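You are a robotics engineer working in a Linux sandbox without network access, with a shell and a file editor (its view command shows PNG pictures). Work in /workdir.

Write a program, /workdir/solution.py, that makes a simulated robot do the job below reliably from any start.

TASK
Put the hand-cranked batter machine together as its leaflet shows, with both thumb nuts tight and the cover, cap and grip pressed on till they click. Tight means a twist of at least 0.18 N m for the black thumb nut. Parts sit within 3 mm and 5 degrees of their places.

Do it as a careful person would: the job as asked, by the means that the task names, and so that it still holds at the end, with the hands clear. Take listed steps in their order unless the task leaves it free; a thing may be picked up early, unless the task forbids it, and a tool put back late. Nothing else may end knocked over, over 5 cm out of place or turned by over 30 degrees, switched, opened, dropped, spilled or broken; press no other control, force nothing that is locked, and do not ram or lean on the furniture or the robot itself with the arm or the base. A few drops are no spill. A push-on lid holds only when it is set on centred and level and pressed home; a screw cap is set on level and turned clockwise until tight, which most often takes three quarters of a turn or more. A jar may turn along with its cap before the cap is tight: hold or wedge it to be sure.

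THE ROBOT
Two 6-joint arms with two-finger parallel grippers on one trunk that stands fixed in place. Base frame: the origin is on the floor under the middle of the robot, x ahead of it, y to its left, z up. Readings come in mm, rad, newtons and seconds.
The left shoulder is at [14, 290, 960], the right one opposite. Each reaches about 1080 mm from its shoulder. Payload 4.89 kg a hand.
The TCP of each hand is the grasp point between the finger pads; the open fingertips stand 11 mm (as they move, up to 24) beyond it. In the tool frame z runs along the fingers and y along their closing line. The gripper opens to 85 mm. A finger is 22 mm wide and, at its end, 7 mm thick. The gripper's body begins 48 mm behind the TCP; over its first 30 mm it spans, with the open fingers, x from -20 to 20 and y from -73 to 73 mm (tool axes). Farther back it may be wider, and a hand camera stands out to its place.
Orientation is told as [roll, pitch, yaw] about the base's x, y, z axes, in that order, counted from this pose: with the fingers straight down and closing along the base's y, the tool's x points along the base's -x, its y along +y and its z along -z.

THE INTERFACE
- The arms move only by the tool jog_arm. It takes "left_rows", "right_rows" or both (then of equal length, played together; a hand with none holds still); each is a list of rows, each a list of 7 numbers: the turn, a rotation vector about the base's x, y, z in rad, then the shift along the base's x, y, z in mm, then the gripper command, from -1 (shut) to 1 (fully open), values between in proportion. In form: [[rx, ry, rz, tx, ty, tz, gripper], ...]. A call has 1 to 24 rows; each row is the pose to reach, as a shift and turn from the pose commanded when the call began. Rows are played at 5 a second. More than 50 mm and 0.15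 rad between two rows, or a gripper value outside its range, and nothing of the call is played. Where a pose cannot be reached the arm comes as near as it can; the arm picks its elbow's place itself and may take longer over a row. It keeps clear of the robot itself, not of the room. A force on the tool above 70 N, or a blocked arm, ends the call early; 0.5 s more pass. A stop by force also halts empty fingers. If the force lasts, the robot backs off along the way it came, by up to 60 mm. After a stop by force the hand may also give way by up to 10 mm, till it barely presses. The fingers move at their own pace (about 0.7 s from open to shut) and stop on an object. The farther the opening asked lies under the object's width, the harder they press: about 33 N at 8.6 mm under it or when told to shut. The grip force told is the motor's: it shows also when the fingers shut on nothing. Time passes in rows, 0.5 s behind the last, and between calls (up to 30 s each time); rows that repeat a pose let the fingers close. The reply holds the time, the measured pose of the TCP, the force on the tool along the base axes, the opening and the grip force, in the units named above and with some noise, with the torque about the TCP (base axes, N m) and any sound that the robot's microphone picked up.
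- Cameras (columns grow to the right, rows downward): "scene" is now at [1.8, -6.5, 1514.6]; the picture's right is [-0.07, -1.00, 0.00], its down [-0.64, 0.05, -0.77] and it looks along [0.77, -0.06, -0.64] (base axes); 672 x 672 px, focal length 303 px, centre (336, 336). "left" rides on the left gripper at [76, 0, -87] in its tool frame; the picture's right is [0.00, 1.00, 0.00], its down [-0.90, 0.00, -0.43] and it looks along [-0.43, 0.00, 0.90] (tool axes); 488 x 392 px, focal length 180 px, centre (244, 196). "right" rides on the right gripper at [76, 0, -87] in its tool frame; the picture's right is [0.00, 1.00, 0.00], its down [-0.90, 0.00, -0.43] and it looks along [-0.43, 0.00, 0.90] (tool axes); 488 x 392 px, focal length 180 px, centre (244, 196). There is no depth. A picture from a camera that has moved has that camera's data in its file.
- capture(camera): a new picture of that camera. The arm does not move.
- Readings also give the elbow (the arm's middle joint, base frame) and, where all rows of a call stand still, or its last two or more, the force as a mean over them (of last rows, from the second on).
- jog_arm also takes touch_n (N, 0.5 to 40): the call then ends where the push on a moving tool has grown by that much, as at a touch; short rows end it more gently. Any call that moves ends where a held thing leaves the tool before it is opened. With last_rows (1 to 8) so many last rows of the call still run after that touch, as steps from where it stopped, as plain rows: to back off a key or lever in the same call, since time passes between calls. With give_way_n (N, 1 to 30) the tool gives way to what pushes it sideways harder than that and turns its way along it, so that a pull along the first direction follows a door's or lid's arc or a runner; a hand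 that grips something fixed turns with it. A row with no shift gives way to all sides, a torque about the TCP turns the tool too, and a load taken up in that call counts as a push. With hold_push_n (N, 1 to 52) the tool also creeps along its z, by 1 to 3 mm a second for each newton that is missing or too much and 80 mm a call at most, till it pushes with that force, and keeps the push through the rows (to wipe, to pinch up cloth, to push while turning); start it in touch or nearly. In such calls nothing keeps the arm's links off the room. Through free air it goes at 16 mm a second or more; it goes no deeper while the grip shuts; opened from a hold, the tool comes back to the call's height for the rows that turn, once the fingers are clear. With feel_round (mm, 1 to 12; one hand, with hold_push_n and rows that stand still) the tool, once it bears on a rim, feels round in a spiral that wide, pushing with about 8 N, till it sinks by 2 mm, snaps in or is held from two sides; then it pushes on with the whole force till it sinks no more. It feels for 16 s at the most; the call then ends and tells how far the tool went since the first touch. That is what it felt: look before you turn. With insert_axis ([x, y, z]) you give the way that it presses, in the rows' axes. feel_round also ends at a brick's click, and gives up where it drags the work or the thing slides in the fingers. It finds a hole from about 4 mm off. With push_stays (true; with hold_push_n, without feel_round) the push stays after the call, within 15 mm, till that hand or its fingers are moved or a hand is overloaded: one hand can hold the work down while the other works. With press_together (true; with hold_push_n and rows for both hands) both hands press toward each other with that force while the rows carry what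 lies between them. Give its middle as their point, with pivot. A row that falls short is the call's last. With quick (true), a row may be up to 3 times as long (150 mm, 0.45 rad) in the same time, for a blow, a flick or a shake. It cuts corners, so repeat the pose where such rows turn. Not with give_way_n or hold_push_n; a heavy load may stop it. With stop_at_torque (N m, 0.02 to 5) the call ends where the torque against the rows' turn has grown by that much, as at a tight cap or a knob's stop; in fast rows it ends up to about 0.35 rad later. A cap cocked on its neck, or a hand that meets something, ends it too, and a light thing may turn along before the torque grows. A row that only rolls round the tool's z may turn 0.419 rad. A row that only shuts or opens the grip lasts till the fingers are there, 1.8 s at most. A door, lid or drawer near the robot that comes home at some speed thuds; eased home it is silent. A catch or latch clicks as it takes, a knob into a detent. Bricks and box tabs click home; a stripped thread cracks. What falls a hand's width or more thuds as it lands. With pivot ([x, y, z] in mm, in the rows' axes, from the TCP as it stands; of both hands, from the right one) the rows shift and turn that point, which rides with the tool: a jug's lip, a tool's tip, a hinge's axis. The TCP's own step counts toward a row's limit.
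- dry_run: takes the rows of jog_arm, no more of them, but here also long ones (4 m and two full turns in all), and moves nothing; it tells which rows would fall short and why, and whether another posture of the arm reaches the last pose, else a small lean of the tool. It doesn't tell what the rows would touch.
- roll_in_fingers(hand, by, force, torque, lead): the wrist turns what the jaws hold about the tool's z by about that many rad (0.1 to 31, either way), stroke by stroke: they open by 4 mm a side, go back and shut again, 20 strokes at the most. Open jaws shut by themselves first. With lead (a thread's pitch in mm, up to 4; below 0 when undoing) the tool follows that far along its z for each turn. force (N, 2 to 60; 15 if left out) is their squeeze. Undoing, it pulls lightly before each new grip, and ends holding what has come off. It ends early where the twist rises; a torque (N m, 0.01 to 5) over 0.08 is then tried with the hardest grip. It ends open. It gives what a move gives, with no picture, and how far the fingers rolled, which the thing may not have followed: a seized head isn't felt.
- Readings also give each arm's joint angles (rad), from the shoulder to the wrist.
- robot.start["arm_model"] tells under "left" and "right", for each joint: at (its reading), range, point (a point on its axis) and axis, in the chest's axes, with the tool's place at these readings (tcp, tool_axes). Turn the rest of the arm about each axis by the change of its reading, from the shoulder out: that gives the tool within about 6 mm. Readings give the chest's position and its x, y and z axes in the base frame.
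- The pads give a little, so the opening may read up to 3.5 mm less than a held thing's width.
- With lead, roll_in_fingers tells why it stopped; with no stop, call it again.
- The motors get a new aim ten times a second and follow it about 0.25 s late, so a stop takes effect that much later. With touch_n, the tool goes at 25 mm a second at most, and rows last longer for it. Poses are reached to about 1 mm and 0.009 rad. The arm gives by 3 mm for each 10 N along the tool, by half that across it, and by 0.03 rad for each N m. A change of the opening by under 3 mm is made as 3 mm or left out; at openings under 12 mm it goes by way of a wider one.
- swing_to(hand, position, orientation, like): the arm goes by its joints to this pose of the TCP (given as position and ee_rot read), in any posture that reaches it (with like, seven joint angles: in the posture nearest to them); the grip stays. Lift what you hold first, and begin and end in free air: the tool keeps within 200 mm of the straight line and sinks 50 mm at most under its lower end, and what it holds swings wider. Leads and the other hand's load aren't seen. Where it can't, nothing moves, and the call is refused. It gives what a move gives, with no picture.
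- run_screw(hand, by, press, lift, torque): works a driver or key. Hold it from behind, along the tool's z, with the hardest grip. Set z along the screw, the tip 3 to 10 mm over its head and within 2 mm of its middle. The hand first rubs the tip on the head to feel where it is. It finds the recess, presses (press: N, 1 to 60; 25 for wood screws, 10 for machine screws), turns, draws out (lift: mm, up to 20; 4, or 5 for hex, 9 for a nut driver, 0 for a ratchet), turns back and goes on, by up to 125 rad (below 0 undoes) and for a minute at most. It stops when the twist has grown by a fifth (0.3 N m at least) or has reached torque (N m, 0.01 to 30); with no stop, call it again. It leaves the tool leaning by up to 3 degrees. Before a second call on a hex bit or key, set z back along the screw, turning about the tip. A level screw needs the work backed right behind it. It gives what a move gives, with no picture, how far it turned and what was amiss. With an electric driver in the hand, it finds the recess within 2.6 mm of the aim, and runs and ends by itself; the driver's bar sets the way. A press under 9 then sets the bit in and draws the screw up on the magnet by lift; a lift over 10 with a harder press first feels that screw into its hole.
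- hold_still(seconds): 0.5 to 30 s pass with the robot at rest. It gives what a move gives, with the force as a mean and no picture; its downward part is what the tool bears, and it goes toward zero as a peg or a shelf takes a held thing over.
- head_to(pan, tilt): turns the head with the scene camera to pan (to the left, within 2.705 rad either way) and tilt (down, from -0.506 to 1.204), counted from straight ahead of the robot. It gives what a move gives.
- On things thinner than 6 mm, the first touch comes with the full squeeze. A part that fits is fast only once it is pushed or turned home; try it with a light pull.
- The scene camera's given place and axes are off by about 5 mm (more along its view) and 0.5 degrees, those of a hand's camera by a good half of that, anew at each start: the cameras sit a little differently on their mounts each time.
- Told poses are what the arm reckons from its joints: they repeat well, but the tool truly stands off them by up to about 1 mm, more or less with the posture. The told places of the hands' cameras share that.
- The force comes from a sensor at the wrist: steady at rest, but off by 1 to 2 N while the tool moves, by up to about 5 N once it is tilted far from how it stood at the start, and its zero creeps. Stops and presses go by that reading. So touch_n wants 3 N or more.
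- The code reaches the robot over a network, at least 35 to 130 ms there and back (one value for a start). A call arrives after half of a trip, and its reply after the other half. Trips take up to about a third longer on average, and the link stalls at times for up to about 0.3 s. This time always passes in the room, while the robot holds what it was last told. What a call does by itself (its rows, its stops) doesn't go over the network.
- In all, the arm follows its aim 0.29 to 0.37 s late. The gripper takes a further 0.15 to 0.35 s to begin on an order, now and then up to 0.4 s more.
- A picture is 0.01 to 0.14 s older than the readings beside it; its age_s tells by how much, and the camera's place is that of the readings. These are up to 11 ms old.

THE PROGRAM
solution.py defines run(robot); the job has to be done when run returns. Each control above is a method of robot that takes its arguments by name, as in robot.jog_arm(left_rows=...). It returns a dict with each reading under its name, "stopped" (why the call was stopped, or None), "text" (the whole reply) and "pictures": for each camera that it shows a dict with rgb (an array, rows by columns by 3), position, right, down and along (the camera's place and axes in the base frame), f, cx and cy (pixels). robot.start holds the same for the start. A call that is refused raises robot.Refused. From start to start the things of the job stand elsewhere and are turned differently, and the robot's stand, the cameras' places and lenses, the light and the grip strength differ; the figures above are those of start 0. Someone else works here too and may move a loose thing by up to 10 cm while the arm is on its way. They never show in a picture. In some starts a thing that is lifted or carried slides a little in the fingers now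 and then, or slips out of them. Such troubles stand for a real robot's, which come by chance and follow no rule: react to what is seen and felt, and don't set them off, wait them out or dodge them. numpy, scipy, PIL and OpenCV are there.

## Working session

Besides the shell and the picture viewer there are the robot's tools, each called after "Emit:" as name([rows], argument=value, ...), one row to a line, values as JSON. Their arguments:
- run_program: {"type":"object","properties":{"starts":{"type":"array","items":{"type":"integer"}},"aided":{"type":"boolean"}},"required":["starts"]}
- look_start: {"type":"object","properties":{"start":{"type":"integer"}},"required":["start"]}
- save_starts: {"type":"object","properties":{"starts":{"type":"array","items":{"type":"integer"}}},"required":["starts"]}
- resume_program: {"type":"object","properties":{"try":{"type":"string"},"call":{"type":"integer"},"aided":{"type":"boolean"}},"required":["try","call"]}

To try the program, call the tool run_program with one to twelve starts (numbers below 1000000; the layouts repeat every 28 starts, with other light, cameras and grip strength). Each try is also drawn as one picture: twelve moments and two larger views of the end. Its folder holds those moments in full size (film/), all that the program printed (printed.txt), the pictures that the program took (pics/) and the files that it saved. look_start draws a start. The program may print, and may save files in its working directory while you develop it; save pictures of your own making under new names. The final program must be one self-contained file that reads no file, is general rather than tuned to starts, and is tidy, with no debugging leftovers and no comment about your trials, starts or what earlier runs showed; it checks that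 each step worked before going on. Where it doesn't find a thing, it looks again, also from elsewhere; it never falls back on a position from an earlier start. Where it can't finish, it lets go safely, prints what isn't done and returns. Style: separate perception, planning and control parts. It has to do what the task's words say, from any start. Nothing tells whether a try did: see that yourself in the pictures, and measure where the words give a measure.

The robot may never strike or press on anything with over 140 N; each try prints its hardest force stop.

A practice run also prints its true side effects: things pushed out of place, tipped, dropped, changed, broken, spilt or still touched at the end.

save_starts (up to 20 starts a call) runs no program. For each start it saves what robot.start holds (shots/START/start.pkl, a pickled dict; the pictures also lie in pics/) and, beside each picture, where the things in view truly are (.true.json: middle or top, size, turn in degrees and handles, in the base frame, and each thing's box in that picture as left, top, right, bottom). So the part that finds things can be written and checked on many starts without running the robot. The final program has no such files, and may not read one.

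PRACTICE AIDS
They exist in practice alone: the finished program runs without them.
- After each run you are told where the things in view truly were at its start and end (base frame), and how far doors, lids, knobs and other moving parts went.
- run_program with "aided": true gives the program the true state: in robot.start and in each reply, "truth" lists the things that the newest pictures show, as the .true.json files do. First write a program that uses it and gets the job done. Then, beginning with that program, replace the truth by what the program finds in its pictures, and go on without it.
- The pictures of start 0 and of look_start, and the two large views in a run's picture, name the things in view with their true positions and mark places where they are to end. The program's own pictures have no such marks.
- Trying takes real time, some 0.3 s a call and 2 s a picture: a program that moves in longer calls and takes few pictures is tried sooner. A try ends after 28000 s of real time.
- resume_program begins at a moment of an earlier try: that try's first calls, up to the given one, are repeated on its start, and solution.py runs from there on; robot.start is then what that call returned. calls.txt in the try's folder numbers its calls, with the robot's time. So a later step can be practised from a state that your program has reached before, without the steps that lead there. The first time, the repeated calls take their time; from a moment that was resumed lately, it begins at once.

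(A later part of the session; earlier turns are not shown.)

```bash
cd /workdir && wc -l src/*.py && cat src/a_geometry.py
```

```text
  237 src/a_geometry.py
  308 src/b_vision.py
  280 src/c_finding.py
  248 src/d_planning.py
  136 src/e_control.py
  267 src/f_job.py
 1476 total
"""Puts the hand-cranked batter machine together as its leaflet shows.

Lengths are in mm, angles in rad and forces in N. A pose is a 4 x 4 matrix in the base frame.
The parts of the file: geometry, perception, planning, control and the job itself.
"""
import functools
import itertools
from typing import NamedTuple

import cv2
import numpy as np
from scipy import ndimage
from scipy.spatial.transform import Rotation

# ======================================================================================
# Geometry: poses, and the shapes of the parts and of the hand
# ======================================================================================

DEG = np.pi / 180
UP = np.array([0.0, 0.0, 1.0])


def pose(x=0.0, y=0.0, z=0.0, yaw=0.0):
    c, s = np.cos(yaw), np.sin(yaw)
    return np.array([[c, -s, 0, x], [s, c, 0, y], [0, 0, 1, z], [0, 0, 0, 1.0]])


def motion(shift=(0, 0, 0), turn=(0, 0, 0)):
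    result = np.eye(4)
    result[:3, :3] = Rotation.from_rotvec(turn).as_matrix()
    result[:3, 3] = shift
    return result


def inverse(frame):
    return np.linalg.inv(frame)


def carry(frame, points):
    return np.asarray(points, float) @ frame[:3, :3].T + frame[:3, 3]


def raised(frame, height):
    return pose(z=height) @ frame


def at_height(frame, height):
    return raised(frame, height - frame[2, 3])


def turn_between(start, end):
    return Rotation.from_matrix(end[:3, :3] @ start[:3, :3].T).as_rotvec()


def angle_between(start, end):
    return float(np.linalg.norm(turn_between(start, end)))


def between(start, end, share):
    frame = motion(turn=share * turn_between(start, end)) @ start
    frame[:3, 3] = start[:3, 3] + share * (end - start)[:3, 3]
    return frame


def distance(first, second):
    return float(np.linalg.norm(first[:3, 3] - second[:3, 3]))


def yaw_of(frame):
    return float(np.arctan2(frame[1, 0], frame[0, 0]))


def tilt_of(frame):
    return float(np.arccos(np.clip(frame[2, 2], -1, 1)))


def wrap(angle, period=2 * np.pi):
    return (angle + period / 2) % period - period / 2


def unit(vectors):
    return vectors / (np.linalg.norm(vectors, axis=-1, keepdims=True) + 1e-12)


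def arc(radius, x=0.0, y=0.0, first=0.0, last=352.5, count=48):
    angles = np.linspace(first, last, count) * DEG
    return np.c_[x + radius * np.cos(angles), y + radius * np.sin(angles)]


def mirrored(quarter):
    """A whole outline from its first quadrant."""
    half = np.r_[quarter, quarter[::-1] * [-1, 1]]
    return np.r_[half, -half]


def oblong(length, width, corner=0.0, x=0.0):
    return mirrored(arc(corner, length / 2 - corner, width / 2 - corner, 0, 90, 4)) + [x, 0]


def cog(teeth, flank):
    """A gear's outline, with a tooth on the x axis; the flank lists (radius, half thickness)."""
    tooth = [(r, -np.arcsin(h / r)) for r, h in flank] + [(r, np.arcsin(h / r)) for r, h in flank[::-1]]
    return np.array([[r * np.cos(a + 2 * np.pi * k / teeth), r * np.sin(a + 2 * np.pi * k / teeth)]
                     for k in range(teeth) for r, a in tooth])


def prism(colour, low, high, *outlines, step=0.5):
    """Slices (height, colour, is a top face, outlines) of a solid with upright walls."""
    heights = np.linspace(low, high, int(np.ceil((high - low) / step)) + 1)
    return [(z, colour, z == heights[-1], outlines) for z in heights]


def turned(colour, profile, x=0.0, step=0.5, flat_top=True, section=arc):
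    """Slices of a solid whose profile lists (height, radius)."""
    heights, radii = np.array(profile, float).T
    levels = np.linspace(heights[0], heights[-1], int(np.ceil((heights[-1] - heights[0]) / step)) + 1)
    return [(z, colour, flat_top and z == levels[-1], (section(np.interp(z, heights, radii)) + [x, 0],))
            for z in levels]


def square(half):
    return oblong(2 * half, 2 * half)


def both_sides(solid, x):
    return solid(x) + solid(-x)


TABLE = 740.0
WORK_AREA = np.array([[540.0, -580.0], [1120.0, 460.0]])
POST_X, SLOT_X, CRANK_LENGTH = 104.0, 40.5, 54.0
BASE_TOP, SHOULDER, STUD_TOP = 16.0, 124.0, 146.0
PLATE, COLLAR, HEAD_TOP, BLADE, HOLDER_TOP = 10.0, 3.0, 23.0, 92.0, 104.0
HUB_TOP, CRANK_TOP, REST_TOP, LEAFLET_LEAN = 29.3, 9.0, 12.0, 30 * DEG

KEYHOLE = mirrored(np.r_[arc(7.25, 0, 0, 0, 56.5, 8), [[4, 22]]])
BRIDGE_OUTLINE = mirrored(np.r_[arc(16, POST_X, 0, 0, 90, 7), [[64.8, 16]], arc(22, 43, 15, 30, 90, 3)])
COVER_OUTLINE = mirrored(np.r_[arc(21, SLOT_X, 0, 0, 90, 12), arc(34.3, 0, 0, 37.8, 90, 12)])
CRANK_OUTLINE = np.r_[arc(12, 0, 0, 38.7, 321.3, 36), arc(9, CRANK_LENGTH, 0, -123.6, 123.6, 28)]

# Each shape stands on z = 0, but for the beater, which hangs from the underside of its collar.
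SHAPES = {
    "stand": prism("green", 0, BASE_TOP, oblong(244, 132, 30))
    + prism("steel", BASE_TOP, 21, arc(51.3), arc(47.3))
    + both_sides(lambda x: turned("steel", [(BASE_TOP, 12), (19, 8)], x)
                 + turned("mirror", [(19.5, 8), (SHOULDER - 1, 8)], x, step=1.5, flat_top=False)
                 + turned("steel", [(SHOULDER - 0.5, 8), (SHOULDER, 8)], x)
                 + turned("steel", [(SHOULDER, 4), (STUD_TOP - 1.5, 4), (STUD_TOP, 3)], x), POST_X),
    "bowl": turned("cream", [(0, 45), (6, 45), (20, 65), (40, 75), (65, 80), (88, 81)], step=2, flat_top=False)
    + prism("red", 89.5, 91.5, arc(83, count=120, last=357), arc(79.5, count=120, last=357))[:-1],
    "bridge": prism("green", 0, PLATE, BRIDGE_OUTLINE, KEYHOLE + [SLOT_X, 0], KEYHOLE - [SLOT_X, 0],
                    arc(4.5, POST_X), arc(4.5, -POST_X))
    + turned("steel", [(PLATE, 4), (19.5, 4), (21, 3)]),
    "nut": turned("black", [(0, 13.1), (14, 13.1), (16, 10.6), (17, 5)], flat_top=False),
    "holder": prism("wood", 0, 8, oblong(144, 84), step=1)
    + both_sides(lambda x: prism("wood", 8, 94, oblong(8, 60, x=x), step=1), 61)
    + prism("wood", 94, HOLDER_TOP, oblong(128, 64, 6), KEYHOLE + [SLOT_X, 0], KEYHOLE - [SLOT_X, 0]),
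    "beater": turned("white", [(-BLADE, 11), (-79, 20), (-42, 20), (-30.5, 4)], step=1, flat_top=False,
                     section=lambda half: oblong(4.6, 2 * half))
    + turned("steel", [(-30, 3.5), (-10.5, 3.5), (-10, 7), (-0.5, 7)], step=1, flat_top=False)
    + turned("steel", [(0.1, 11), (COLLAR, 11)])
    + turned("steel", [(COLLAR, 5), (HEAD_TOP - 2, 5)], flat_top=False, section=square)
    + turned("bevel", [(HEAD_TOP - 1.9, 5), (HEAD_TOP, 3.8)], section=square),
    "small gear": prism("gold", 0, 12, cog(9, [(9.6, 1.8), (13, 1.7), (16, 0.5)]), square(5.3)),
    "large gear": prism("red", 0, 12, cog(18, [(23.2, 1.9), (26.5, 1.7), (29.5, 0.6)]))
    + turned("red", [(12, 9), (HUB_TOP, 9)])
    + turned("steel", [(HUB_TOP, 5), (37, 5), (38.5, 4)], section=square)
    + turned("steel", [(38.5, 3.5), (47.5, 3.5), (49, 2.5)]),
    "cover": prism("clear", 0, 27.5, COVER_OUTLINE, arc(10)),
    "crank": prism("steel", 0, CRANK_TOP, CRANK_OUTLINE, square(5.3))
    + turned("steel", [(CRANK_TOP, 4), (28.5, 4), (30, 3)], CRANK_LENGTH),
    "cap": turned("red", [(0, 9.1), (10, 9.1), (13, 6.8), (14, 3)], flat_top=False),
    "grip": turned("brown", [(0, 9), (4, 9), (8, 8.5), (18, 12), (25, 13), (31, 11.5), (35, 7), (36, 3)],
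                   flat_top=False),
    "rest": prism("wood", 0, REST_TOP, oblong(100, 12), oblong(12, 84, x=56), oblong(12, 84, x=-56), step=1),
    "leaflet": [(z, "table", False, (oblong(420, 8) + [0, 4 + z * np.tan(LEAFLET_LEAN)],)) for z in range(0, 266, 5)],
}
CORNERS = {kind: np.concatenate([np.c_[line, np.full(len(line), z)] for z, _, _, lines in slices for line in lines])
           for kind, slices in SHAPES.items()}
ROUND = ("bowl", "nut", "cap", "grip")


def like_poses(kind, frame):
    """The poses that are as good as this one: for a round part, any turn about its axis."""
    return [frame @ pose(yaw=turn * DEG) for turn in range(0, 360, 15 if kind in ROUND else 360)]


class Part:
    """A thing with its pose, and the thing that it rides on, if that is not the table."""

    def __init__(self, kind, frame, base=None):
        self.kind, self.pose, self.base = kind, frame, base

    def at(self, frame):
        return Part(self.kind, frame)

    def corners(self):
        return carry(self.pose, CORNERS[self.kind])


FINGERS_DOWN = np.diag([-1.0, 1.0, -1.0, 1.0])


def tool_pose(x, y, z, yaw=0.0, lean=0.0):
    """Fingers down; a lean about the closing line swings them away from the camera's side."""
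    return pose(x, y, z, yaw) @ motion(turn=(0, -lean, 0)) @ FINGERS_DOWN


def finger_shift(width):
    """How far a finger stands (along the tool's y and z) from where it is when wide open."""
    across = width / 2 - 42.5
    return np.array([across, np.sqrt(57.1 ** 2 - (37.6 + across) ** 2) - 43.0])


def fingertip(width):
    return 11.3 + finger_shift(width)[1]


def hand_links(width):
    """The gripper as convex plates: (half extent along the tool's x, corners in its y and z)."""
    shift = finger_shift(width)
    swing = np.arctan2(43.0 + shift[1], 37.6 + shift[0]) - np.arctan2(43.0, 37.6)
    knee = [30.6, -83.2] + pose(yaw=swing)[:2, :2] @ [31.5, -3.8]

    def link(radius, *joints):
        return np.concatenate([arc(radius, *joint, 0, 315, 8) for joint in joints])

    inner, outer = shift + [50.3, -33.7], shift + [68.2, -39.7]
    finger = [(11.0, shift + [[42.5, -26.5], [50, -26.5], [50, 11.3], [42.5, 11.3]]),
              (7.5, shift + [[50, -34], [56, -34], [56, -2], [50, 2]]),
              (7.5, link(6.5, inner, outer)),
              (19.5, link(6.5, inner, (12.7, -76.7))),
              (13.5, link(6.5, outer, knee))]
    palm = (20.0, np.array([[-16, -48], [16, -48], [38, -62], [38, -80], [-38, -80], [-38, -62.0]]))
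    return [palm] + [(half, corners * [side, 1]) for half, corners in finger for side in (1, -1)]
```

```bash
cd /workdir && cat src/e_control.py src/f_job.py
```

```text
# ======================================================================================
# Control: one arm's moves
# ======================================================================================

class Mishap(Exception):
    """Something went wrong that another try may put right."""


class Arm:
    """One arm with its gripper and camera, and the part that it holds."""

    ROWS, TURN_STEP, ROLL_STEP = 24, 0.14, 0.41
    GIVE = np.array([0.15, 0.15, 0.45])     # mm for each newton

    def __init__(self, robot, side):
        self.robot, self.side = robot, side
        self.mounts = []
        self.opening = WIDE_OPEN
        self.part, self.hold, self.held_width = None, None, 0.0
        self.clicked = False
        self.read(robot.start)
        self.aim, self.readings = self.pose, 1

    def read(self, reply):
        self.pose = motion(reply[f"{self.side}_position"],
                           Rotation.from_euler("xyz", reply[f"{self.side}_ee_rot"]).as_rotvec()) @ FINGERS_DOWN
        self.width, self.force = reply[f"{self.side}_width"], np.array(reply[f"{self.side}_force"])
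        self.roll_range = reply.get(f"{self.side} joints allow a turn about the tool's z of", (0.0, 0.0))
        self.clicked |= any(sound in str(reply.get("heard")) for sound in ("snap", "click"))

    def hand(self, opening=None):
        if self.part:
            return Hand(self.side, self.width, carry(inverse(self.hold), surface(self.part.kind)))
        return Hand(self.side, self.opening if opening is None else opening)

    def play(self, poses, **options):
        """Plays poses as rows; tells whether they all ran.

        Rows count from the commanded pose, which is kept track of as the aim: each reading lies a little
        off it, so it is averaged over them, and taken anew when a call ends elsewhere.
        """
        grip = float(np.clip(2 * self.opening / WIDE_OPEN - 1, -1, 1))
        for first in range(0, len(poses), self.ROWS):
            batch = poses[first:first + self.ROWS]
            rows = [np.r_[turn_between(self.aim, each), (each - self.aim)[:3, 3], grip].tolist() for each in batch]
            if not self.jog(rows, batch[-1], **options):
                return False
        return True

    def jog(self, rows, end, **options):
        reply = self.robot.jog_arm(**{f"{self.side}_rows": rows}, **options)
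        self.read(reply)
        elsewhere = reply["stopped"] or "hold_push_n" in options or distance(end, self.pose) > 2.5
        self.readings = 1 if elsewhere else min(self.readings + 1, 8)
        self.aim = between(end, self.pose, 1 / self.readings)
        if self.part and self.width < max(1.0, self.held_width - 6):
            self.part = None
            raise Mishap("it slipped out of the fingers")
        return not reply["stopped"]

    def move(self, *waypoints, step=40.0, settle=1, **options):
        """Goes through the waypoints at an even pace of this step a row."""
        points = [self.aim, *waypoints]
        times = np.cumsum([0] + [max(distance(a, b) / step, angle_between(a, b) / self.TURN_STEP, 1e-6)
                                 for a, b in zip(points, points[1:])])
        stations = np.interp(np.linspace(0, times[-1], int(np.ceil(times[-1])) + 1)[1:-1], times, range(len(points)))
        poses = [between(points[int(station)], points[int(station) + 1], station % 1) for station in stations]
        return self.play(poses + [points[-1]] * (1 + settle), **options)

    def rise(self, height):
        return self.move(raised(self.aim, height), step=15.0)

    def touch(self, end, force=5.0, step=2.0):
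        """Goes towards a pose until it touches something; tells whether it did."""
        return not self.move(end, step=step, settle=0, touch_n=force)

    def open_to(self, opening):
        self.opening = min(opening, WIDE_OPEN)
        self.play([self.aim])

    def grab(self, part, hold, width):
        """Shuts the fingers; tells whether they hold something of this width."""
        self.open_to(0.0)
        if abs(self.width - width) < 2.5:
            self.part, self.hold, self.held_width = part, hold, self.width
        return self.part is not None

    def let_go(self):
        self.part = None
        self.open_to(self.width + 14)

    def push(self, force, *waypoints, **options):
        """Pushes down with a force, on the spot or through waypoints, and eases off."""
        self.move(self.aim, *waypoints, settle=3, hold_push_n=force, insert_axis=[0, 0, -1], **options)
        if np.linalg.norm(self.force) > 2.5:
            self.aim = motion(-self.GIVE * self.force) @ self.pose
            self.move(self.pose)

    def tug(self):
        """Pulls lightly upwards; tells whether that was resisted."""
        start = self.pose
        return self.touch(raised(start, 6), step=1.5) and distance(start, self.pose) < 2.5

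    def draw_up(self, height):
        """Lifts the held part, or lets go of it if it is stuck."""
        if self.touch(raised(self.aim, height), force=12.0, step=5.0):
            self.let_go()
            self.rise(35)
            raise Mishap("it is stuck")

    def load_pose(self):
        return self.pose @ inverse(self.hold)

    def roll(self, angle, sink=0.0, **options):
        """Rolls the upright hand clockwise, as seen from above, while it sinks."""
        shares = np.linspace(0, 1, int(abs(angle) / self.ROLL_STEP) + 2)[1:]
        rows = [[0.0, 0.0, -angle * share, 0.0, 0.0, -sink * share, 2 * self.opening / WIDE_OPEN - 1]
                for share in shares]
        end = motion(self.aim[:3, 3] - sink * UP, -angle * UP) @ motion(-self.aim[:3, 3]) @ self.aim
        return self.jog(np.array(rows).tolist(), end, **options)

    def twist(self, angle, lead, torque):
        """Turns what is between the fingers, stroke by stroke; tells whether the torque was reached."""
        reply = self.robot.roll_in_fingers(hand=self.side, by=angle, lead=lead, torque=torque)
        self.read(reply)
        self.aim, self.readings, self.opening = self.pose, 1, self.width
        return "torque asked for" in str(reply["stopped"])

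    def look(self, calibrate=False):
        """A new view; with the fingers wide open it can also show how the camera sits on the hand."""
        picture = self.robot.capture(camera=self.side)["pictures"][self.side]
        if calibrate:
            self.mounts.append(find_mount(picture))
        return View(picture, max(self.mounts, key=lambda found: found[1])[0], self.width)


# ======================================================================================
# The job
# ======================================================================================

ATTEMPTS = 3
HOVER = 45.0
PITCH, FIRST_TURN, FREE_RUN, TIGHT = 1.25, 1.1, 34.0, 0.3
PRESSED = {"cover": 36.0, "cap": 0.0, "grip": 0.0}      # with the fingers this far apart


class Assembly:
    """Takes the leaflet's steps in turn, and checks each one."""

    def __init__(self, robot):
        self.arms = {side: Arm(robot, side) for side in SIDES}
        self.bench = Bench()
        self.done = {"stand": self.bench.machine[0]}
        self.unsure = True

    def travel(self, arm, end, opening=None):
        """Goes over the things to a pose, with the other arm out of the way."""
        for other in self.arms.values():
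            if other is not arm:
                self.park(other)
        self.cross(arm, end, opening)

    def park(self, arm):
        if distance(arm.aim, rest_pose(arm.side)) > 10:
            self.cross(arm, rest_pose(arm.side))

    def cross(self, arm, end, opening=None):
        route = Terrain(self.bench.others(arm.part)).route(arm.hand(opening), arm.aim, end)
        if route is None:
            raise Mishap("there is no way there")
        if opening not in (None, arm.opening):
            arm.move(route[0], settle=0)
            arm.open_to(opening)
        if not arm.move(*route, end, step=30.0 if arm.part else 40.0) or distance(arm.pose, end) > 10:
            raise Mishap("the hand didn't get there")

    def survey(self, needed):
        """Looks over the table, from other places too, until the needed parts are found."""
        for round_number in range(3):
            views = []
            for side, tool in survey_poses(round_number):
                self.travel(self.arms[side], tool, WIDE_OPEN)
                views.append(self.arms[side].look(calibrate=True))
            missing = [part.kind for part in self.bench.survey(views) if part in needed]
            if not missing:
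                self.unsure = False
                return
        raise Mishap("nowhere to be seen: " + ", ".join(missing))

    def goal(self, step):
        return self.done[step.base].pose @ step.offset

    def hover_over(self, part, goal):
        """Brings a hand over the part until a close look bears the grasp out; gives the arm and the grasp."""
        for _ in range(4):
            tools = {side: arm.aim for side, arm in self.arms.items()}
            grasp = plan_grasp(self.bench.others(part), tools, part, goal)
            if grasp is None:
                raise Mishap("no hand can get at it")
            arm, tool = self.arms[grasp.hand.side], part.pose @ grasp.hold
            self.travel(arm, raised(tool, HOVER), grasp.hand.width)
            view = arm.look()
            if part.base and not self.bench.sight(view, part.base):
                raise Mishap(f"the {part.base.kind} isn't where it was")
            if not self.bench.sight(view, part, yaws=tooth_turns(part.kind)):
                raise Mishap("it isn't where it was")
            if part.kind in GEAR_DISCS:
                part.pose = align_square(view, part)
            if distance(tool, part.pose @ grasp.hold) < 3.5 and angle_between(tool, part.pose @ grasp.hold) < 0.1:
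                break
        return arm, grasp

    def take(self, part, goal):
        """Picks the part up; gives the arm that holds it."""
        arm, grasp = self.hover_over(part, goal)
        tool = part.pose @ grasp.hold
        arm.move(raised(tool, HOVER - 10), settle=0)
        if arm.touch(tool, force=8.0, step=5.0) and distance(arm.pose, tool) > 2:
            arm.rise(HOVER)
            raise Mishap("the fingers met something on their way down")
        if not arm.grab(part, grasp.hold, grasp.width):
            arm.open_to(grasp.hand.width)
            arm.rise(HOVER)
            raise Mishap("the fingers didn't close on it as they should")
        view = arm.look()
        expected = part.at(at_height(view.tool @ inverse(grasp.hold), part.pose[2, 3]))
        arm.hold = inverse(locate_gripped(view, expected, self.bench.others(part))) @ view.tool
        arm.draw_up(BLADE + 15 if part.kind == "beater" else 15)
        return arm

    def setting(self, arm, step):
        """The pose in which the held part is to end."""
        terrain = Terrain(self.bench.others(arm.part))
        cost, frame = plan_setting(terrain, arm.hand(), step.kind, arm.hold, self.goal(step))
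        if cost == np.inf:
            raise Mishap("the hand can't set it in as it is held")
        return frame

    def look_past_load(self, arm):
        """A view with the held part masked, after noting how that sits in the fingers now."""
        view = arm.look()
        held = arm.part.at(view.tool @ inverse(arm.hold))
        held.pose = locate_carried(view, held, self.bench.others(arm.part), arm.width)
        arm.hold = inverse(held.pose) @ view.tool
        view.mask_part(held)
        return view

    def line_up(self, arm, step):
        """Looks at the held part and its seat together, and brings it over the seat; gives its goal."""
        base = self.done[step.base]
        goal = self.setting(arm, step)
        turn = inverse(self.goal(step)) @ goal
        self.travel(arm, plan_look(Terrain(self.bench.others(arm.part)), arm.hand(), step.kind, arm.hold, goal))
        view = self.look_past_load(arm)
        if not self.bench.sight(view, self.bench.landmark()):
            raise Mishap("the machine isn't where it was")
        if base.kind in ("beater", "crank"):
            self.bench.sight(view, base, reach=3.0, spread=(1, 1, 0, 0, 0.03, 0.02) if base.kind == "crank" else None)
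        goal = self.goal(step) @ turn
        note("goal", fmt(goal), "tool", fmt(goal @ arm.hold @ FINGERS_DOWN))
        above = raised(goal, SEATS[step.kind].entry + 15) @ arm.hold
        arm.move(at_height(above, max(arm.aim[2, 3], above[2, 3])), step=20.0, settle=0)
        arm.move(above, step=20.0)
        return goal

    def lower(self, arm, resting):
        """Lowers the held part, feeling for its seat if it doesn't go in at once; tells whether it is in."""
        def gap():
            note("gap", (arm.load_pose() - resting)[:3, 3].round(1))
            return (arm.load_pose() - resting)[2, 3]

        arm.touch(raised(resting, -2) @ arm.hold)
        if 0.6 < gap() < 2.5:
            arm.push(7.0)
        if gap() > 1.8:
            arm.push(8.0, feel_round=4.0)
        if not SEATS[arm.part.kind].rest:
            self.look_past_load(arm)
        return gap() < 2.5

    def set_in(self, arm, step):
        """Brings the held part into its seat; gives the pose in which it is to end."""
        for _ in range(3):
            goal = self.line_up(arm, step)
            above = arm.aim
            if self.lower(arm, raised(goal, SEATS[step.kind].rest)) and (step.kind != "nut" or self.start_thread(arm)):
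                return goal
            arm.draw_up(above[2, 3] - arm.pose[2, 3])
        raise Mishap("it doesn't go in")

    def start_thread(self, arm):
        """Turns the held nut under a light push; tells whether its thread has taken."""
        axis = motion(arm.load_pose()[:3, 3])
        turn = [axis @ pose(yaw=-angle) @ inverse(axis) @ arm.aim for angle in np.linspace(0, FIRST_TURN, 10)]
        arm.push(5.0, *itertools.takewhile(lambda tool: Posture(arm.side, tool).reachable, turn))
        return arm.tug()

    def screw_down(self, arm):
        """Runs the held nut down its stud in long strokes and tightens it."""
        x, y, z = arm.load_pose()[:3, 3]
        turned_by, width = FIRST_TURN, arm.width
        arm.let_go()
        arm.move(tool_pose(x, y, z + 3 + fingertip(width), yaw_of(arm.aim @ FINGERS_DOWN)))
        running = True
        while running and turned_by < FREE_RUN - 0.5:
            arm.roll(min(arm.roll_range) + 0.15)
            arm.open_to(width - 4.5)
            if abs(arm.width - width) > 2.5:
                arm.open_to(width + 14)
                raise Mishap("it has left its stud")
            angle = min(max(arm.roll_range) - 0.15, FREE_RUN - turned_by)
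            running = arm.roll(angle, PITCH * angle / (2 * np.pi), stop_at_torque=0.1)
            turned_by += angle
            arm.open_to(width + 12)
        if not any(arm.twist(25.0, PITCH, TIGHT) for _ in range(2)):
            raise Mishap("it doesn't get tight")

    def press_home(self, arm, part):
        """Presses on the part with the fingertips, harder and harder, until it clicks."""
        opening = PRESSED[part.kind]
        x, y, z = carry(part.pose, (0, 0, CORNERS[part.kind][:, 2].max()))
        tool = tool_pose(x, y, z + fingertip(opening), yaw_of(arm.aim @ FINGERS_DOWN))
        arm.move(at_height(tool, max(arm.aim[2, 3], tool[2, 3] + 10)))
        arm.open_to(opening)
        arm.move(raised(tool, 10), step=15.0)
        arm.touch(raised(tool, -3), force=4.0)
        note("press from", round((arm.pose - tool)[2, 3], 1))
        for force in (15, 25, 35, 45, 52):
            if not arm.clicked:
                arm.push(force)
        arm.rise(30)
        arm.open_to(opening + 50)
        if not arm.clicked:
            raise Mishap("it doesn't click")

    def check_seated(self, arm, part):
        """The pose in which a look finds the part that was set in."""
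        frame, quality = locate(arm.look(), part, self.bench.machine, reach=3.0)
        note("seated", part.kind, fmt(frame), "q %.2f off %.1f %.1f" % (quality, distance(frame, part.pose), angle_between(frame, part.pose) / DEG))
        return frame if quality > SEEN and part.kind != "nut" else part.pose

    def put_on(self, step, part):
        arm = self.take(part, self.goal(step))
        arm.clicked = False
        placed = part.at(self.set_in(arm, step))
        if step.kind == "nut":
            self.screw_down(arm)
        else:
            arm.let_go()
        arm.rise(35)
        if step.kind in PRESSED and not arm.clicked:
            self.press_home(arm, placed)
        part.pose, part.base = self.check_seated(arm, placed), self.done[step.base]
        self.bench.machine.append(part)
        self.done[step.name] = part

    def put_back(self, arm):
        """Sets the held part down where it was taken."""
        tool = arm.part.pose @ arm.hold
        self.travel(arm, raised(tool, BLADE + 10 if arm.part.kind == "beater" else 20))
        arm.touch(raised(tool, -5))
        arm.let_go()
        arm.rise(HOVER)

    def free_hands(self):
        for arm in self.arms.values():
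            if arm.part:
                self.put_back(arm)

    def do(self, step):
        part = min(self.bench.loose(step.kind), key=lambda part: distance(part.pose, self.goal(step)))
        for _ in range(ATTEMPTS):
            note("step", step.kind, step.name, self)
            if self.unsure:
                self.survey([self.bench.landmark(), part.base or part])
            try:
                return self.put_on(step, part)
            except Mishap as mishap:
                print(f"{step.name}: {mishap}")
                self.unsure = True
                self.free_hands()
        raise Mishap(f"the {step.name} failed {ATTEMPTS} times")

    def build(self):
        self.survey(list(self.bench.parts))
        for step in STEPS:
            self.do(step)

    def withdraw(self):
        self.free_hands()
        for arm in self.arms.values():
            self.park(arm)


def run(robot):
    assembly = Assembly(robot)
    for stage in (assembly.build, assembly.withdraw):
        try:
            stage()
        except (Mishap, robot.Refused) as reason:
            print(f"Stopped: {reason}")
    left = [step.name for step in STEPS if step.name not in assembly.done]
    print("Not done: " + ", ".join(left) if left else "The batter machine is together.")
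```

```bash
cd /workdir && cat src/b_vision.py
```

```text
# ======================================================================================
# Perception: pictures, the hand cameras' mounts, and shapes fitted to the edges seen
# ======================================================================================

# How each surface differs from the table in brightness (where that is sure), redness and yellowness.
TINTS = {"table": (0, 0, 0), "steel": (0, 0, 0), "bevel": (0, 0, 0), "mirror": (0, 0, 0), "black": (-1, 0, 0),
         "white": (0.8, 0, 0), "green": (0, -0.29, 0), "red": (0, 0.6, 0.3), "gold": (0, 0.15, 0.42),
         "wood": (0, 0.3, 0.38), "brown": (0, 0.29, 0.29), "cream": (0, 0.05, 0.17), "clear": (0, -0.06, -0.09)}

# Each colour's brightness, with redness and yellowness as shares of it; and how far these may stray.
HUES = {"green": ((0.58, -0.45, -0.1), (0.5, 0.25, 0.3)), "red": ((0.45, 1.1, 0.6), (0.5, 0.55, 0.4)),
        "gold": ((0.6, 0.26, 0.7), (0.6, 0.2, 0.27)), "wood": ((0.6, 0.3, 0.44), (0.5, 0.15, 0.2)),
        "brown": ((0.45, 0.47, 0.46), (0.45, 0.2, 0.2)), "black": ((0.2, 0, 0), (0.28, 0.25, 0.25)),
        "clear": ((0.88, -0.07, -0.1), (0.6, 0.08, 0.08)), "cream": ((0.7, 0.07, 0.2), (0.6, 0.14, 0.14)),
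        "steel": ((0.85, 0, -0.02), (0.9, 0.12, 0.12)), "white": ((1.4, 0, 0), (0.45, 0.12, 0.12))}

NOMINAL_MOUNT = motion((76.2, 0, -86.2), (0, -25.49 * DEG, 0)) @ pose(yaw=90 * DEG)

# Straight edges in the outline of one half of the open gripper: both ends, in the tool frame.
GRIPPER_EDGES = np.array([
    [11.94, -72.01, -54.07, 11.94, -73.69, -40.79], [7.28, -65.75, -32.58, 7.28, -60.81, -30.78],
    [7.14, -55.73, -21.45, 7.14, -55.65, -3.65], [10.73, -49.18, 1.59, 10.73, -49.15, 7.57],
    [11.02, -48.00, 8.02, 11.02, -42.56, 7.72], [7.36, -42.50, 11.30, -4.66, -42.50, 11.31],
    [-10.64, -42.50, 7.39, -10.67, -42.50, -23.98], [16.75, -30.78, -46.82, 16.75, -21.06, -58.17],
    [10.74, -14.79, -48.14, 10.73, -8.21, -48.14], [11.57, -7.14, -48.77, 8.46, -0.84, -48.77],
    [22.69, -36.43, -57.86, 22.69, -27.84, -67.28], [-12.14, -58.65, -56.70, -12.14, -60.56, -40.72],
]).reshape(-1, 2, 3)


def sample(image, pixels):
    """The image's values at an array of (column, row) places, of shape (a, b, 2)."""
    return cv2.remap(image, pixels.astype(np.float32), None, cv2.INTER_LINEAR, borderMode=cv2.BORDER_REPLICATE)


class View:
    """A picture with its camera's pose, as channels of brightness, redness and yellowness."""

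    def __init__(self, picture, mount=None, width=None):
        self.f = picture["f"]
        self.centre = np.array([picture["cx"], picture["cy"]]) - 0.5
        self.camera = np.eye(4)
        self.camera[:3] = np.c_[picture["right"], picture["down"], picture["along"], picture["position"]]
        rgb = np.asarray(picture["rgb"], np.float32)
        self.free = np.ones(rgb.shape[:2], np.uint8)
        if mount is not None:
            self.tool = self.camera @ inverse(NOMINAL_MOUNT)
            self.camera = self.tool @ mount
            self.mask_gripper(width)
        self.free = cv2.erode(self.free, np.ones((5, 5), np.uint8), borderValue=0)
        self.rgb = rgb / self.white(rgb)
        mix = np.float32([[1 / 3, 1, 0.5], [1 / 3, -1, 0.5], [1 / 3, 0, -1]])
        self.channels = self.rgb @ mix
        self.slopes = [ndimage.gaussian_filter(self.channels, (0.8, 0.8, 0), order=order)
                       for order in ((0, 1, 0), (1, 0, 0))]

    def mask_gripper(self, width):
        for half, corners in hand_links(width):
            points = [(x, *corner) for corner in corners for x in (half, -half)]
            pixels = np.round(self.project(carry(self.tool, points))).astype(np.int32)
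            cv2.fillConvexPoly(self.free, cv2.convexHull(pixels), 0)

    def mask_part(self, part):
        for z, _, _, outlines in SHAPES[part.kind]:
            for line in outlines:
                pixels = self.project(carry(part.pose, np.c_[line, np.full(len(line), z)]))
                cv2.drawContours(self.free, [np.round(pixels).astype(np.int32)], 0, 0, cv2.FILLED)

    def white(self, rgb):
        """The colour of the grey table top: the usual one among the brighter pixels that fall on it."""
        rows, cols = np.multiply(np.nonzero(self.free[::4, ::4]), 4)
        places = self.on_plane(np.c_[cols, rows], TABLE)[:, :2]
        on_table = np.all((places > WORK_AREA[0] + 50) & (places < WORK_AREA[1] - 50), axis=1)
        pixels = cv2.blur(rgb, (5, 5))[rows, cols][on_table | (on_table.sum() < 200)] + 1
        return np.median(pixels[pixels.min(1) >= np.percentile(pixels.min(1), 50)], axis=0)

    def likeness(self, colour, pixels):
        """How much the picture has this colour at these places, from 0 to 1."""
        hue = sample(self.channels, pixels)
        hue[..., 1:] /= np.maximum(hue[..., :1], 0.15)
        usual, stray = HUES[colour]
        return np.clip(1.5 - (((hue - usual) / stray) ** 2).sum(-1), 0, 1)

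    def project(self, points):
        local = (points - self.camera[:3, 3]) @ self.camera[:3, :3]
        return local[..., :2] / np.maximum(local[..., 2:], 5.0) * self.f + self.centre

    def rays(self, pixels):
        flat = (np.asarray(pixels, float) - self.centre) / self.f
        return np.concatenate([flat, np.ones_like(flat[..., :1])], -1) @ self.camera[:3, :3].T

    def on_plane(self, pixels, height, frame=np.eye(4)):
        """Where these pixels' rays reach a height of the frame, in that frame."""
        eye = carry(inverse(frame), self.camera[:3, 3])
        rays = self.rays(pixels) @ frame[:3, :3]
        return eye + rays * ((height - eye[2]) / np.minimum(rays[..., 2], -1e-3))[..., None]

    def shows(self, pixels):
        limit = np.array(self.free.shape[::-1]) - 1
        index = np.clip(np.round(pixels), 0, limit).astype(int)
        return self.free[index[..., 1], index[..., 0]] > 0


def peaks(profiles, offsets, pull=0.0):
    """The place and height of the best peak in each row; pull favours those near the middle."""
    inner = profiles[:, 1:-1]
    is_peak = (inner >= profiles[:, :-2]) & (inner > profiles[:, 2:]) & (inner > 0)
    best = np.argmax(is_peak * inner / (1 + pull * offsets[1:-1] ** 2), axis=1)
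    rows = np.arange(len(best))
    before, top, after = (profiles[rows, best + k] for k in range(3))
    fraction = np.clip(0.5 * (before - after) / np.minimum(before - 2 * top + after, -1e-9), -1, 1)
    return offsets[best + 1] + fraction * (offsets[1] - offsets[0]), top * is_peak[rows, best]


def robust_solve(misses, weights, spread, softness, start):
    """The parameters, each held near zero by its spread, that make the misses (pixels) least."""
    scaled = start / spread
    for _ in range(6):
        now = misses(scaled * spread)
        slopes = np.array([misses((scaled + 1e-3 * e) * spread) - now for e in np.eye(len(spread))]) / 1e-3
        trust = weights / (1 + (now / softness) ** 2)
        scaled = scaled - np.linalg.solve((slopes * trust) @ slopes.T + np.eye(len(spread)),
                                          slopes @ (trust * now) + scaled)
    return scaled * spread


def find_mount(picture):
    """The camera's true pose in the tool frame, from the open gripper's outline; and its support."""
    view = View(picture)
    view.camera = NOMINAL_MOUNT
    bright = np.asarray(picture["rgb"], np.float32).max(2)
    edges = np.r_[GRIPPER_EDGES, GRIPPER_EDGES[:, ::-1] * [1, -1, 1]]
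    along = np.repeat(edges[:, 1] - edges[:, 0], 10, axis=0)
    points = np.repeat(edges[:, 0], 10, axis=0) + along * np.tile(np.linspace(0.05, 0.95, 10), len(edges))[:, None]
    tangents = unit(view.project(points + 0.01 * along) - view.project(points))
    normals = tangents[:, ::-1] * [1, -1]

    shifts = np.array(list(itertools.product(np.arange(-12, 12.1, 1.5), repeat=3)))
    pixels = view.project(points - shifts[:, None])
    contrast = sample(bright, pixels + 3 * normals) - sample(bright, pixels - 3 * normals)
    error = np.r_[shifts[np.argmax(np.clip(contrast, 0, 60).sum(1))], np.zeros(4)]

    def outline(values):
        view.camera = motion(NOMINAL_MOUNT[:3, 3] + values[:3], values[3:6])
        view.camera[:3, :3] = view.camera[:3, :3] @ NOMINAL_MOUNT[:3, :3]
        return view.project(points) + values[6] * normals

    def misses(values):
        return ((outline(values) - seen) * normals).sum(1)

    for reach in (5, 3, 3):
        offsets = np.arange(-reach, reach + 0.1, 0.25)
        lines = outline(error)[:, None] + normals[:, None] * offsets[:, None]
        profiles = sum(sample(bright, lines + k * tangents[:, None]) for k in (-0.7, 0, 0.7)) / 3
        found, strength = peaks(ndimage.gaussian_filter1d(profiles, 2.8, axis=1, order=1), offsets)
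        seen = outline(error) + normals * found[:, None]
        error = robust_solve(misses, 10 * np.clip(strength / 5, 0, 1), np.array([5, 5, 5, 0.005, 0.005, 0.005, 0.3]),
                             reach / 12, error)
    support = np.mean((np.abs(misses(error)) < 0.4) & (strength > 1))
    return view.camera, support


class Edges:
    """The edges that a part would show in a view, with the other parts before and behind it."""

    FINE = 3

    def __init__(self, view, part, others=(), most=700):
        self.view = view
        self.points, self.normals = np.zeros((0, 3)), np.zeros((0, 2))
        self.contrast, self.colours = np.zeros((0, 3)), np.zeros(0, str)
        own = view.project(part.corners())
        corner = np.maximum(np.floor(own.min(0)) - 4, 0)
        far_corner = np.minimum(np.ceil(own.max(0)) + 4, view.free.shape[::-1])
        size = (far_corner - corner).astype(int) * self.FINE
        if size.min() > 8 * self.FINE:
            spans = [(other, view.project(other.corners()[::5])) for other in others]
            slices = self.stack(part, [other for other, span in spans
                                       if np.all(span.max(0) > corner) and np.all(span.min(0) < far_corner)])
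            order = np.zeros(size[::-1], np.uint16)
            for number, piece in enumerate(slices, 1):
                cv2.fillPoly(order, [np.round((line - corner) * self.FINE * 16).astype(np.int32) for line in piece[5]],
                             number, shift=4)
            self.trace(order, corner, slices, part, most)

    def stack(self, part, others):
        """All slices from the bottom up, in which order they hide each other from above."""
        slices = []
        for owner, each in enumerate([part, *others]):
            for z, colour, is_top, outlines in SHAPES[each.kind]:
                if colour != "clear" or owner == 0:
                    origin = each.pose[:3, 3] + z * each.pose[:3, 2]
                    lines = [self.view.project(origin + line @ each.pose[:3, :2].T) for line in outlines]
                    slices.append((origin[2], owner, z, colour, is_top, lines))
        return sorted(slices, key=lambda piece: piece[0])

    def trace(self, order, corner, slices, part, most):
        names = list(TINTS)
        owner = np.array([-1] + [s[1] for s in slices])
        height = np.array([0.0] + [s[2] for s in slices])
        colour = np.array([0] + [names.index(s[3]) for s in slices])
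        face = (2 * colour + [False, *(s[4] for s in slices)] + 32 * (owner == 0)).astype(np.uint8)
        faces, rim = face[order], 3 * self.FINE
        inside = np.zeros(order.shape, bool)
        inside[rim:-rim, rim:-rim] = True
        over = np.zeros(order.shape, bool)
        for axis, way in itertools.product((0, 1), (1, -1)):
            over |= (np.roll(faces, way, axis) != faces) & (np.roll(order, way, axis) < order)
        rows, cols = np.nonzero(over & inside & (faces >= 32))
        visible = np.nonzero(self.view.shows(np.c_[cols, rows] / self.FINE + corner))[0]
        chosen = np.random.default_rng(0).permutation(visible)[:min(most, len(visible) // 2)]
        rows, cols = rows[chosen], cols[chosen]

        disc = np.array([p for p in itertools.product(range(-3, 4), repeat=2) if np.hypot(*p) < 3.3])
        alike = faces[rows[:, None] + disc[:, 1], cols[:, None] + disc[:, 0]] == faces[rows, cols][:, None]
        normals = unit(-(alike @ disc.astype(float)))

        def beside(pixels):
            step = np.round(normals * pixels * self.FINE).astype(int)
            return order[rows + step[:, 1], cols + step[:, 0]]

        front, back, farther, within = order[rows, cols], beside(0.7), beside(2), beside(-2)
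        tints = np.array(list(TINTS.values()))
        contrast = tints[colour[back]] - tints[colour[front]]
        tinted = np.linalg.norm(contrast, axis=1) > 0.15
        alone = (face[farther] == face[back]) & (face[within] == face[front])
        outer = (owner[back] != 0) & (owner[farther] != 0)
        mirror = names.index("mirror")
        keep = ((alone | outer | tinted & (colour[farther] == colour[back])) & (face[back] != face[front])
                & (colour[front] != mirror) & (colour[back] != mirror))
        pixels = np.c_[cols, rows][keep] / self.FINE + corner
        self.points = self.view.on_plane(pixels, height[front[keep]], part.pose)
        self.normals = normals[keep]
        self.contrast = (unit(contrast) * tinted[:, None])[keep]
        self.colours = np.array(names)[colour[front[keep]]]

    def strength(self, pixels):
        """How much the picture has the expected edge at these places: a row for each edge point."""
        slope = sum(sample(self.view.slopes[k], pixels) * self.normals[:, k, None, None] for k in (0, 1))
        expected = (slope * self.contrast[:, None]).sum(2)
        any_kind = np.linalg.norm(slope * [0.7, 1, 1], axis=2)
        return np.where(self.contrast.any(1)[:, None], expected, any_kind) * self.view.shows(pixels)

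    def pixels(self, frame):
        return self.view.project(carry(frame, self.points))

    def match(self, frame, reach):
        """Finds the picture's edge next to each edge point."""
        offsets = np.arange(-reach - 0.5, reach + 0.6, 0.5)
        start = self.pixels(frame)
        found, strength = peaks(self.strength(start[:, None] + self.normals[:, None] * offsets[:, None]),
                                offsets, pull=2 / reach ** 2)
        self.seen = start + self.normals * found[:, None]
        self.weights = np.clip((strength - 0.008) / 0.04, 0, 1)

    def misses(self, frame):
        return ((self.pixels(frame) - self.seen) * self.normals).sum(1)

    def colouring(self, frame):
        """How well the picture has the part's colours inside its edges; bare metal and glass take any."""
        inside = self.pixels(frame)[:, None] - self.normals[:, None] * np.array([1.0, 2.0, 3.5])[:, None]
        shares = [self.view.likeness(colour, inside[self.colours == colour]).max(1)
                  for colour in set(self.colours) - {"steel", "bevel", "white", "clear"}]
        return float(np.concatenate(shares).mean()) if shares else 1.0


def search(view, part, others, reach, yaws=(0.0,), axes=(0, 1)):
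    """The best pose within reach along two of the part's axes, and among these turns; and its score."""
    step = distance(view.camera, part.pose) / view.f
    steps = np.arange(-np.ceil(reach / step), np.ceil(reach / step) + 1) * step
    shifts = np.array(list(itertools.product(steps, repeat=2))) @ part.pose[:3, list(axes)].T
    best = (part.pose, 0.0)
    for yaw in yaws:
        frame = part.pose @ pose(yaw=yaw)
        edges = Edges(view, part.at(frame), others, most=300)
        if len(edges.points) >= 15:
            strength = edges.strength(view.project(carry(frame, edges.points)[:, None] + shifts))
            scores = np.tanh(strength / 0.06).mean(0)
            if scores.max() > best[1]:
                best = (motion(shifts[np.argmax(scores)]) @ frame, float(scores.max()))
    return best


def refine(views, part, others, spread, pivot=np.eye(4), reaches=(3, 2, 1.5)):
    """Fits the pose to the edges; the spread tells how free it is along and about the pivot's axes.

    Gives the pose and the share of the edges that the pictures bear out.
    """
    spread = np.r_[np.maximum(spread, 1e-6), 0.15]
    error = np.zeros(7)

    def frame(values):
        return part.pose @ pivot @ motion(values[:3], values[3:6]) @ inverse(pivot)

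    def misses(values):
        return np.concatenate([edges.misses(frame(values)) for edges in sets]) + values[6]

    for reach in reaches:
        sets = [Edges(view, part.at(frame(error)), others) for view in views]
        sets = [edges for edges in sets if len(edges.points) >= 15]
        if not sets:
            return part.pose, 0.0
        for edges in sets:
            edges.match(frame(error), reach)
        weights = np.concatenate([edges.weights for edges in sets])
        error = robust_solve(misses, weights, spread, reach / 3, error)
    return frame(error), float(np.mean((np.abs(misses(error)) < 0.8) & (weights > 0.15)))
```

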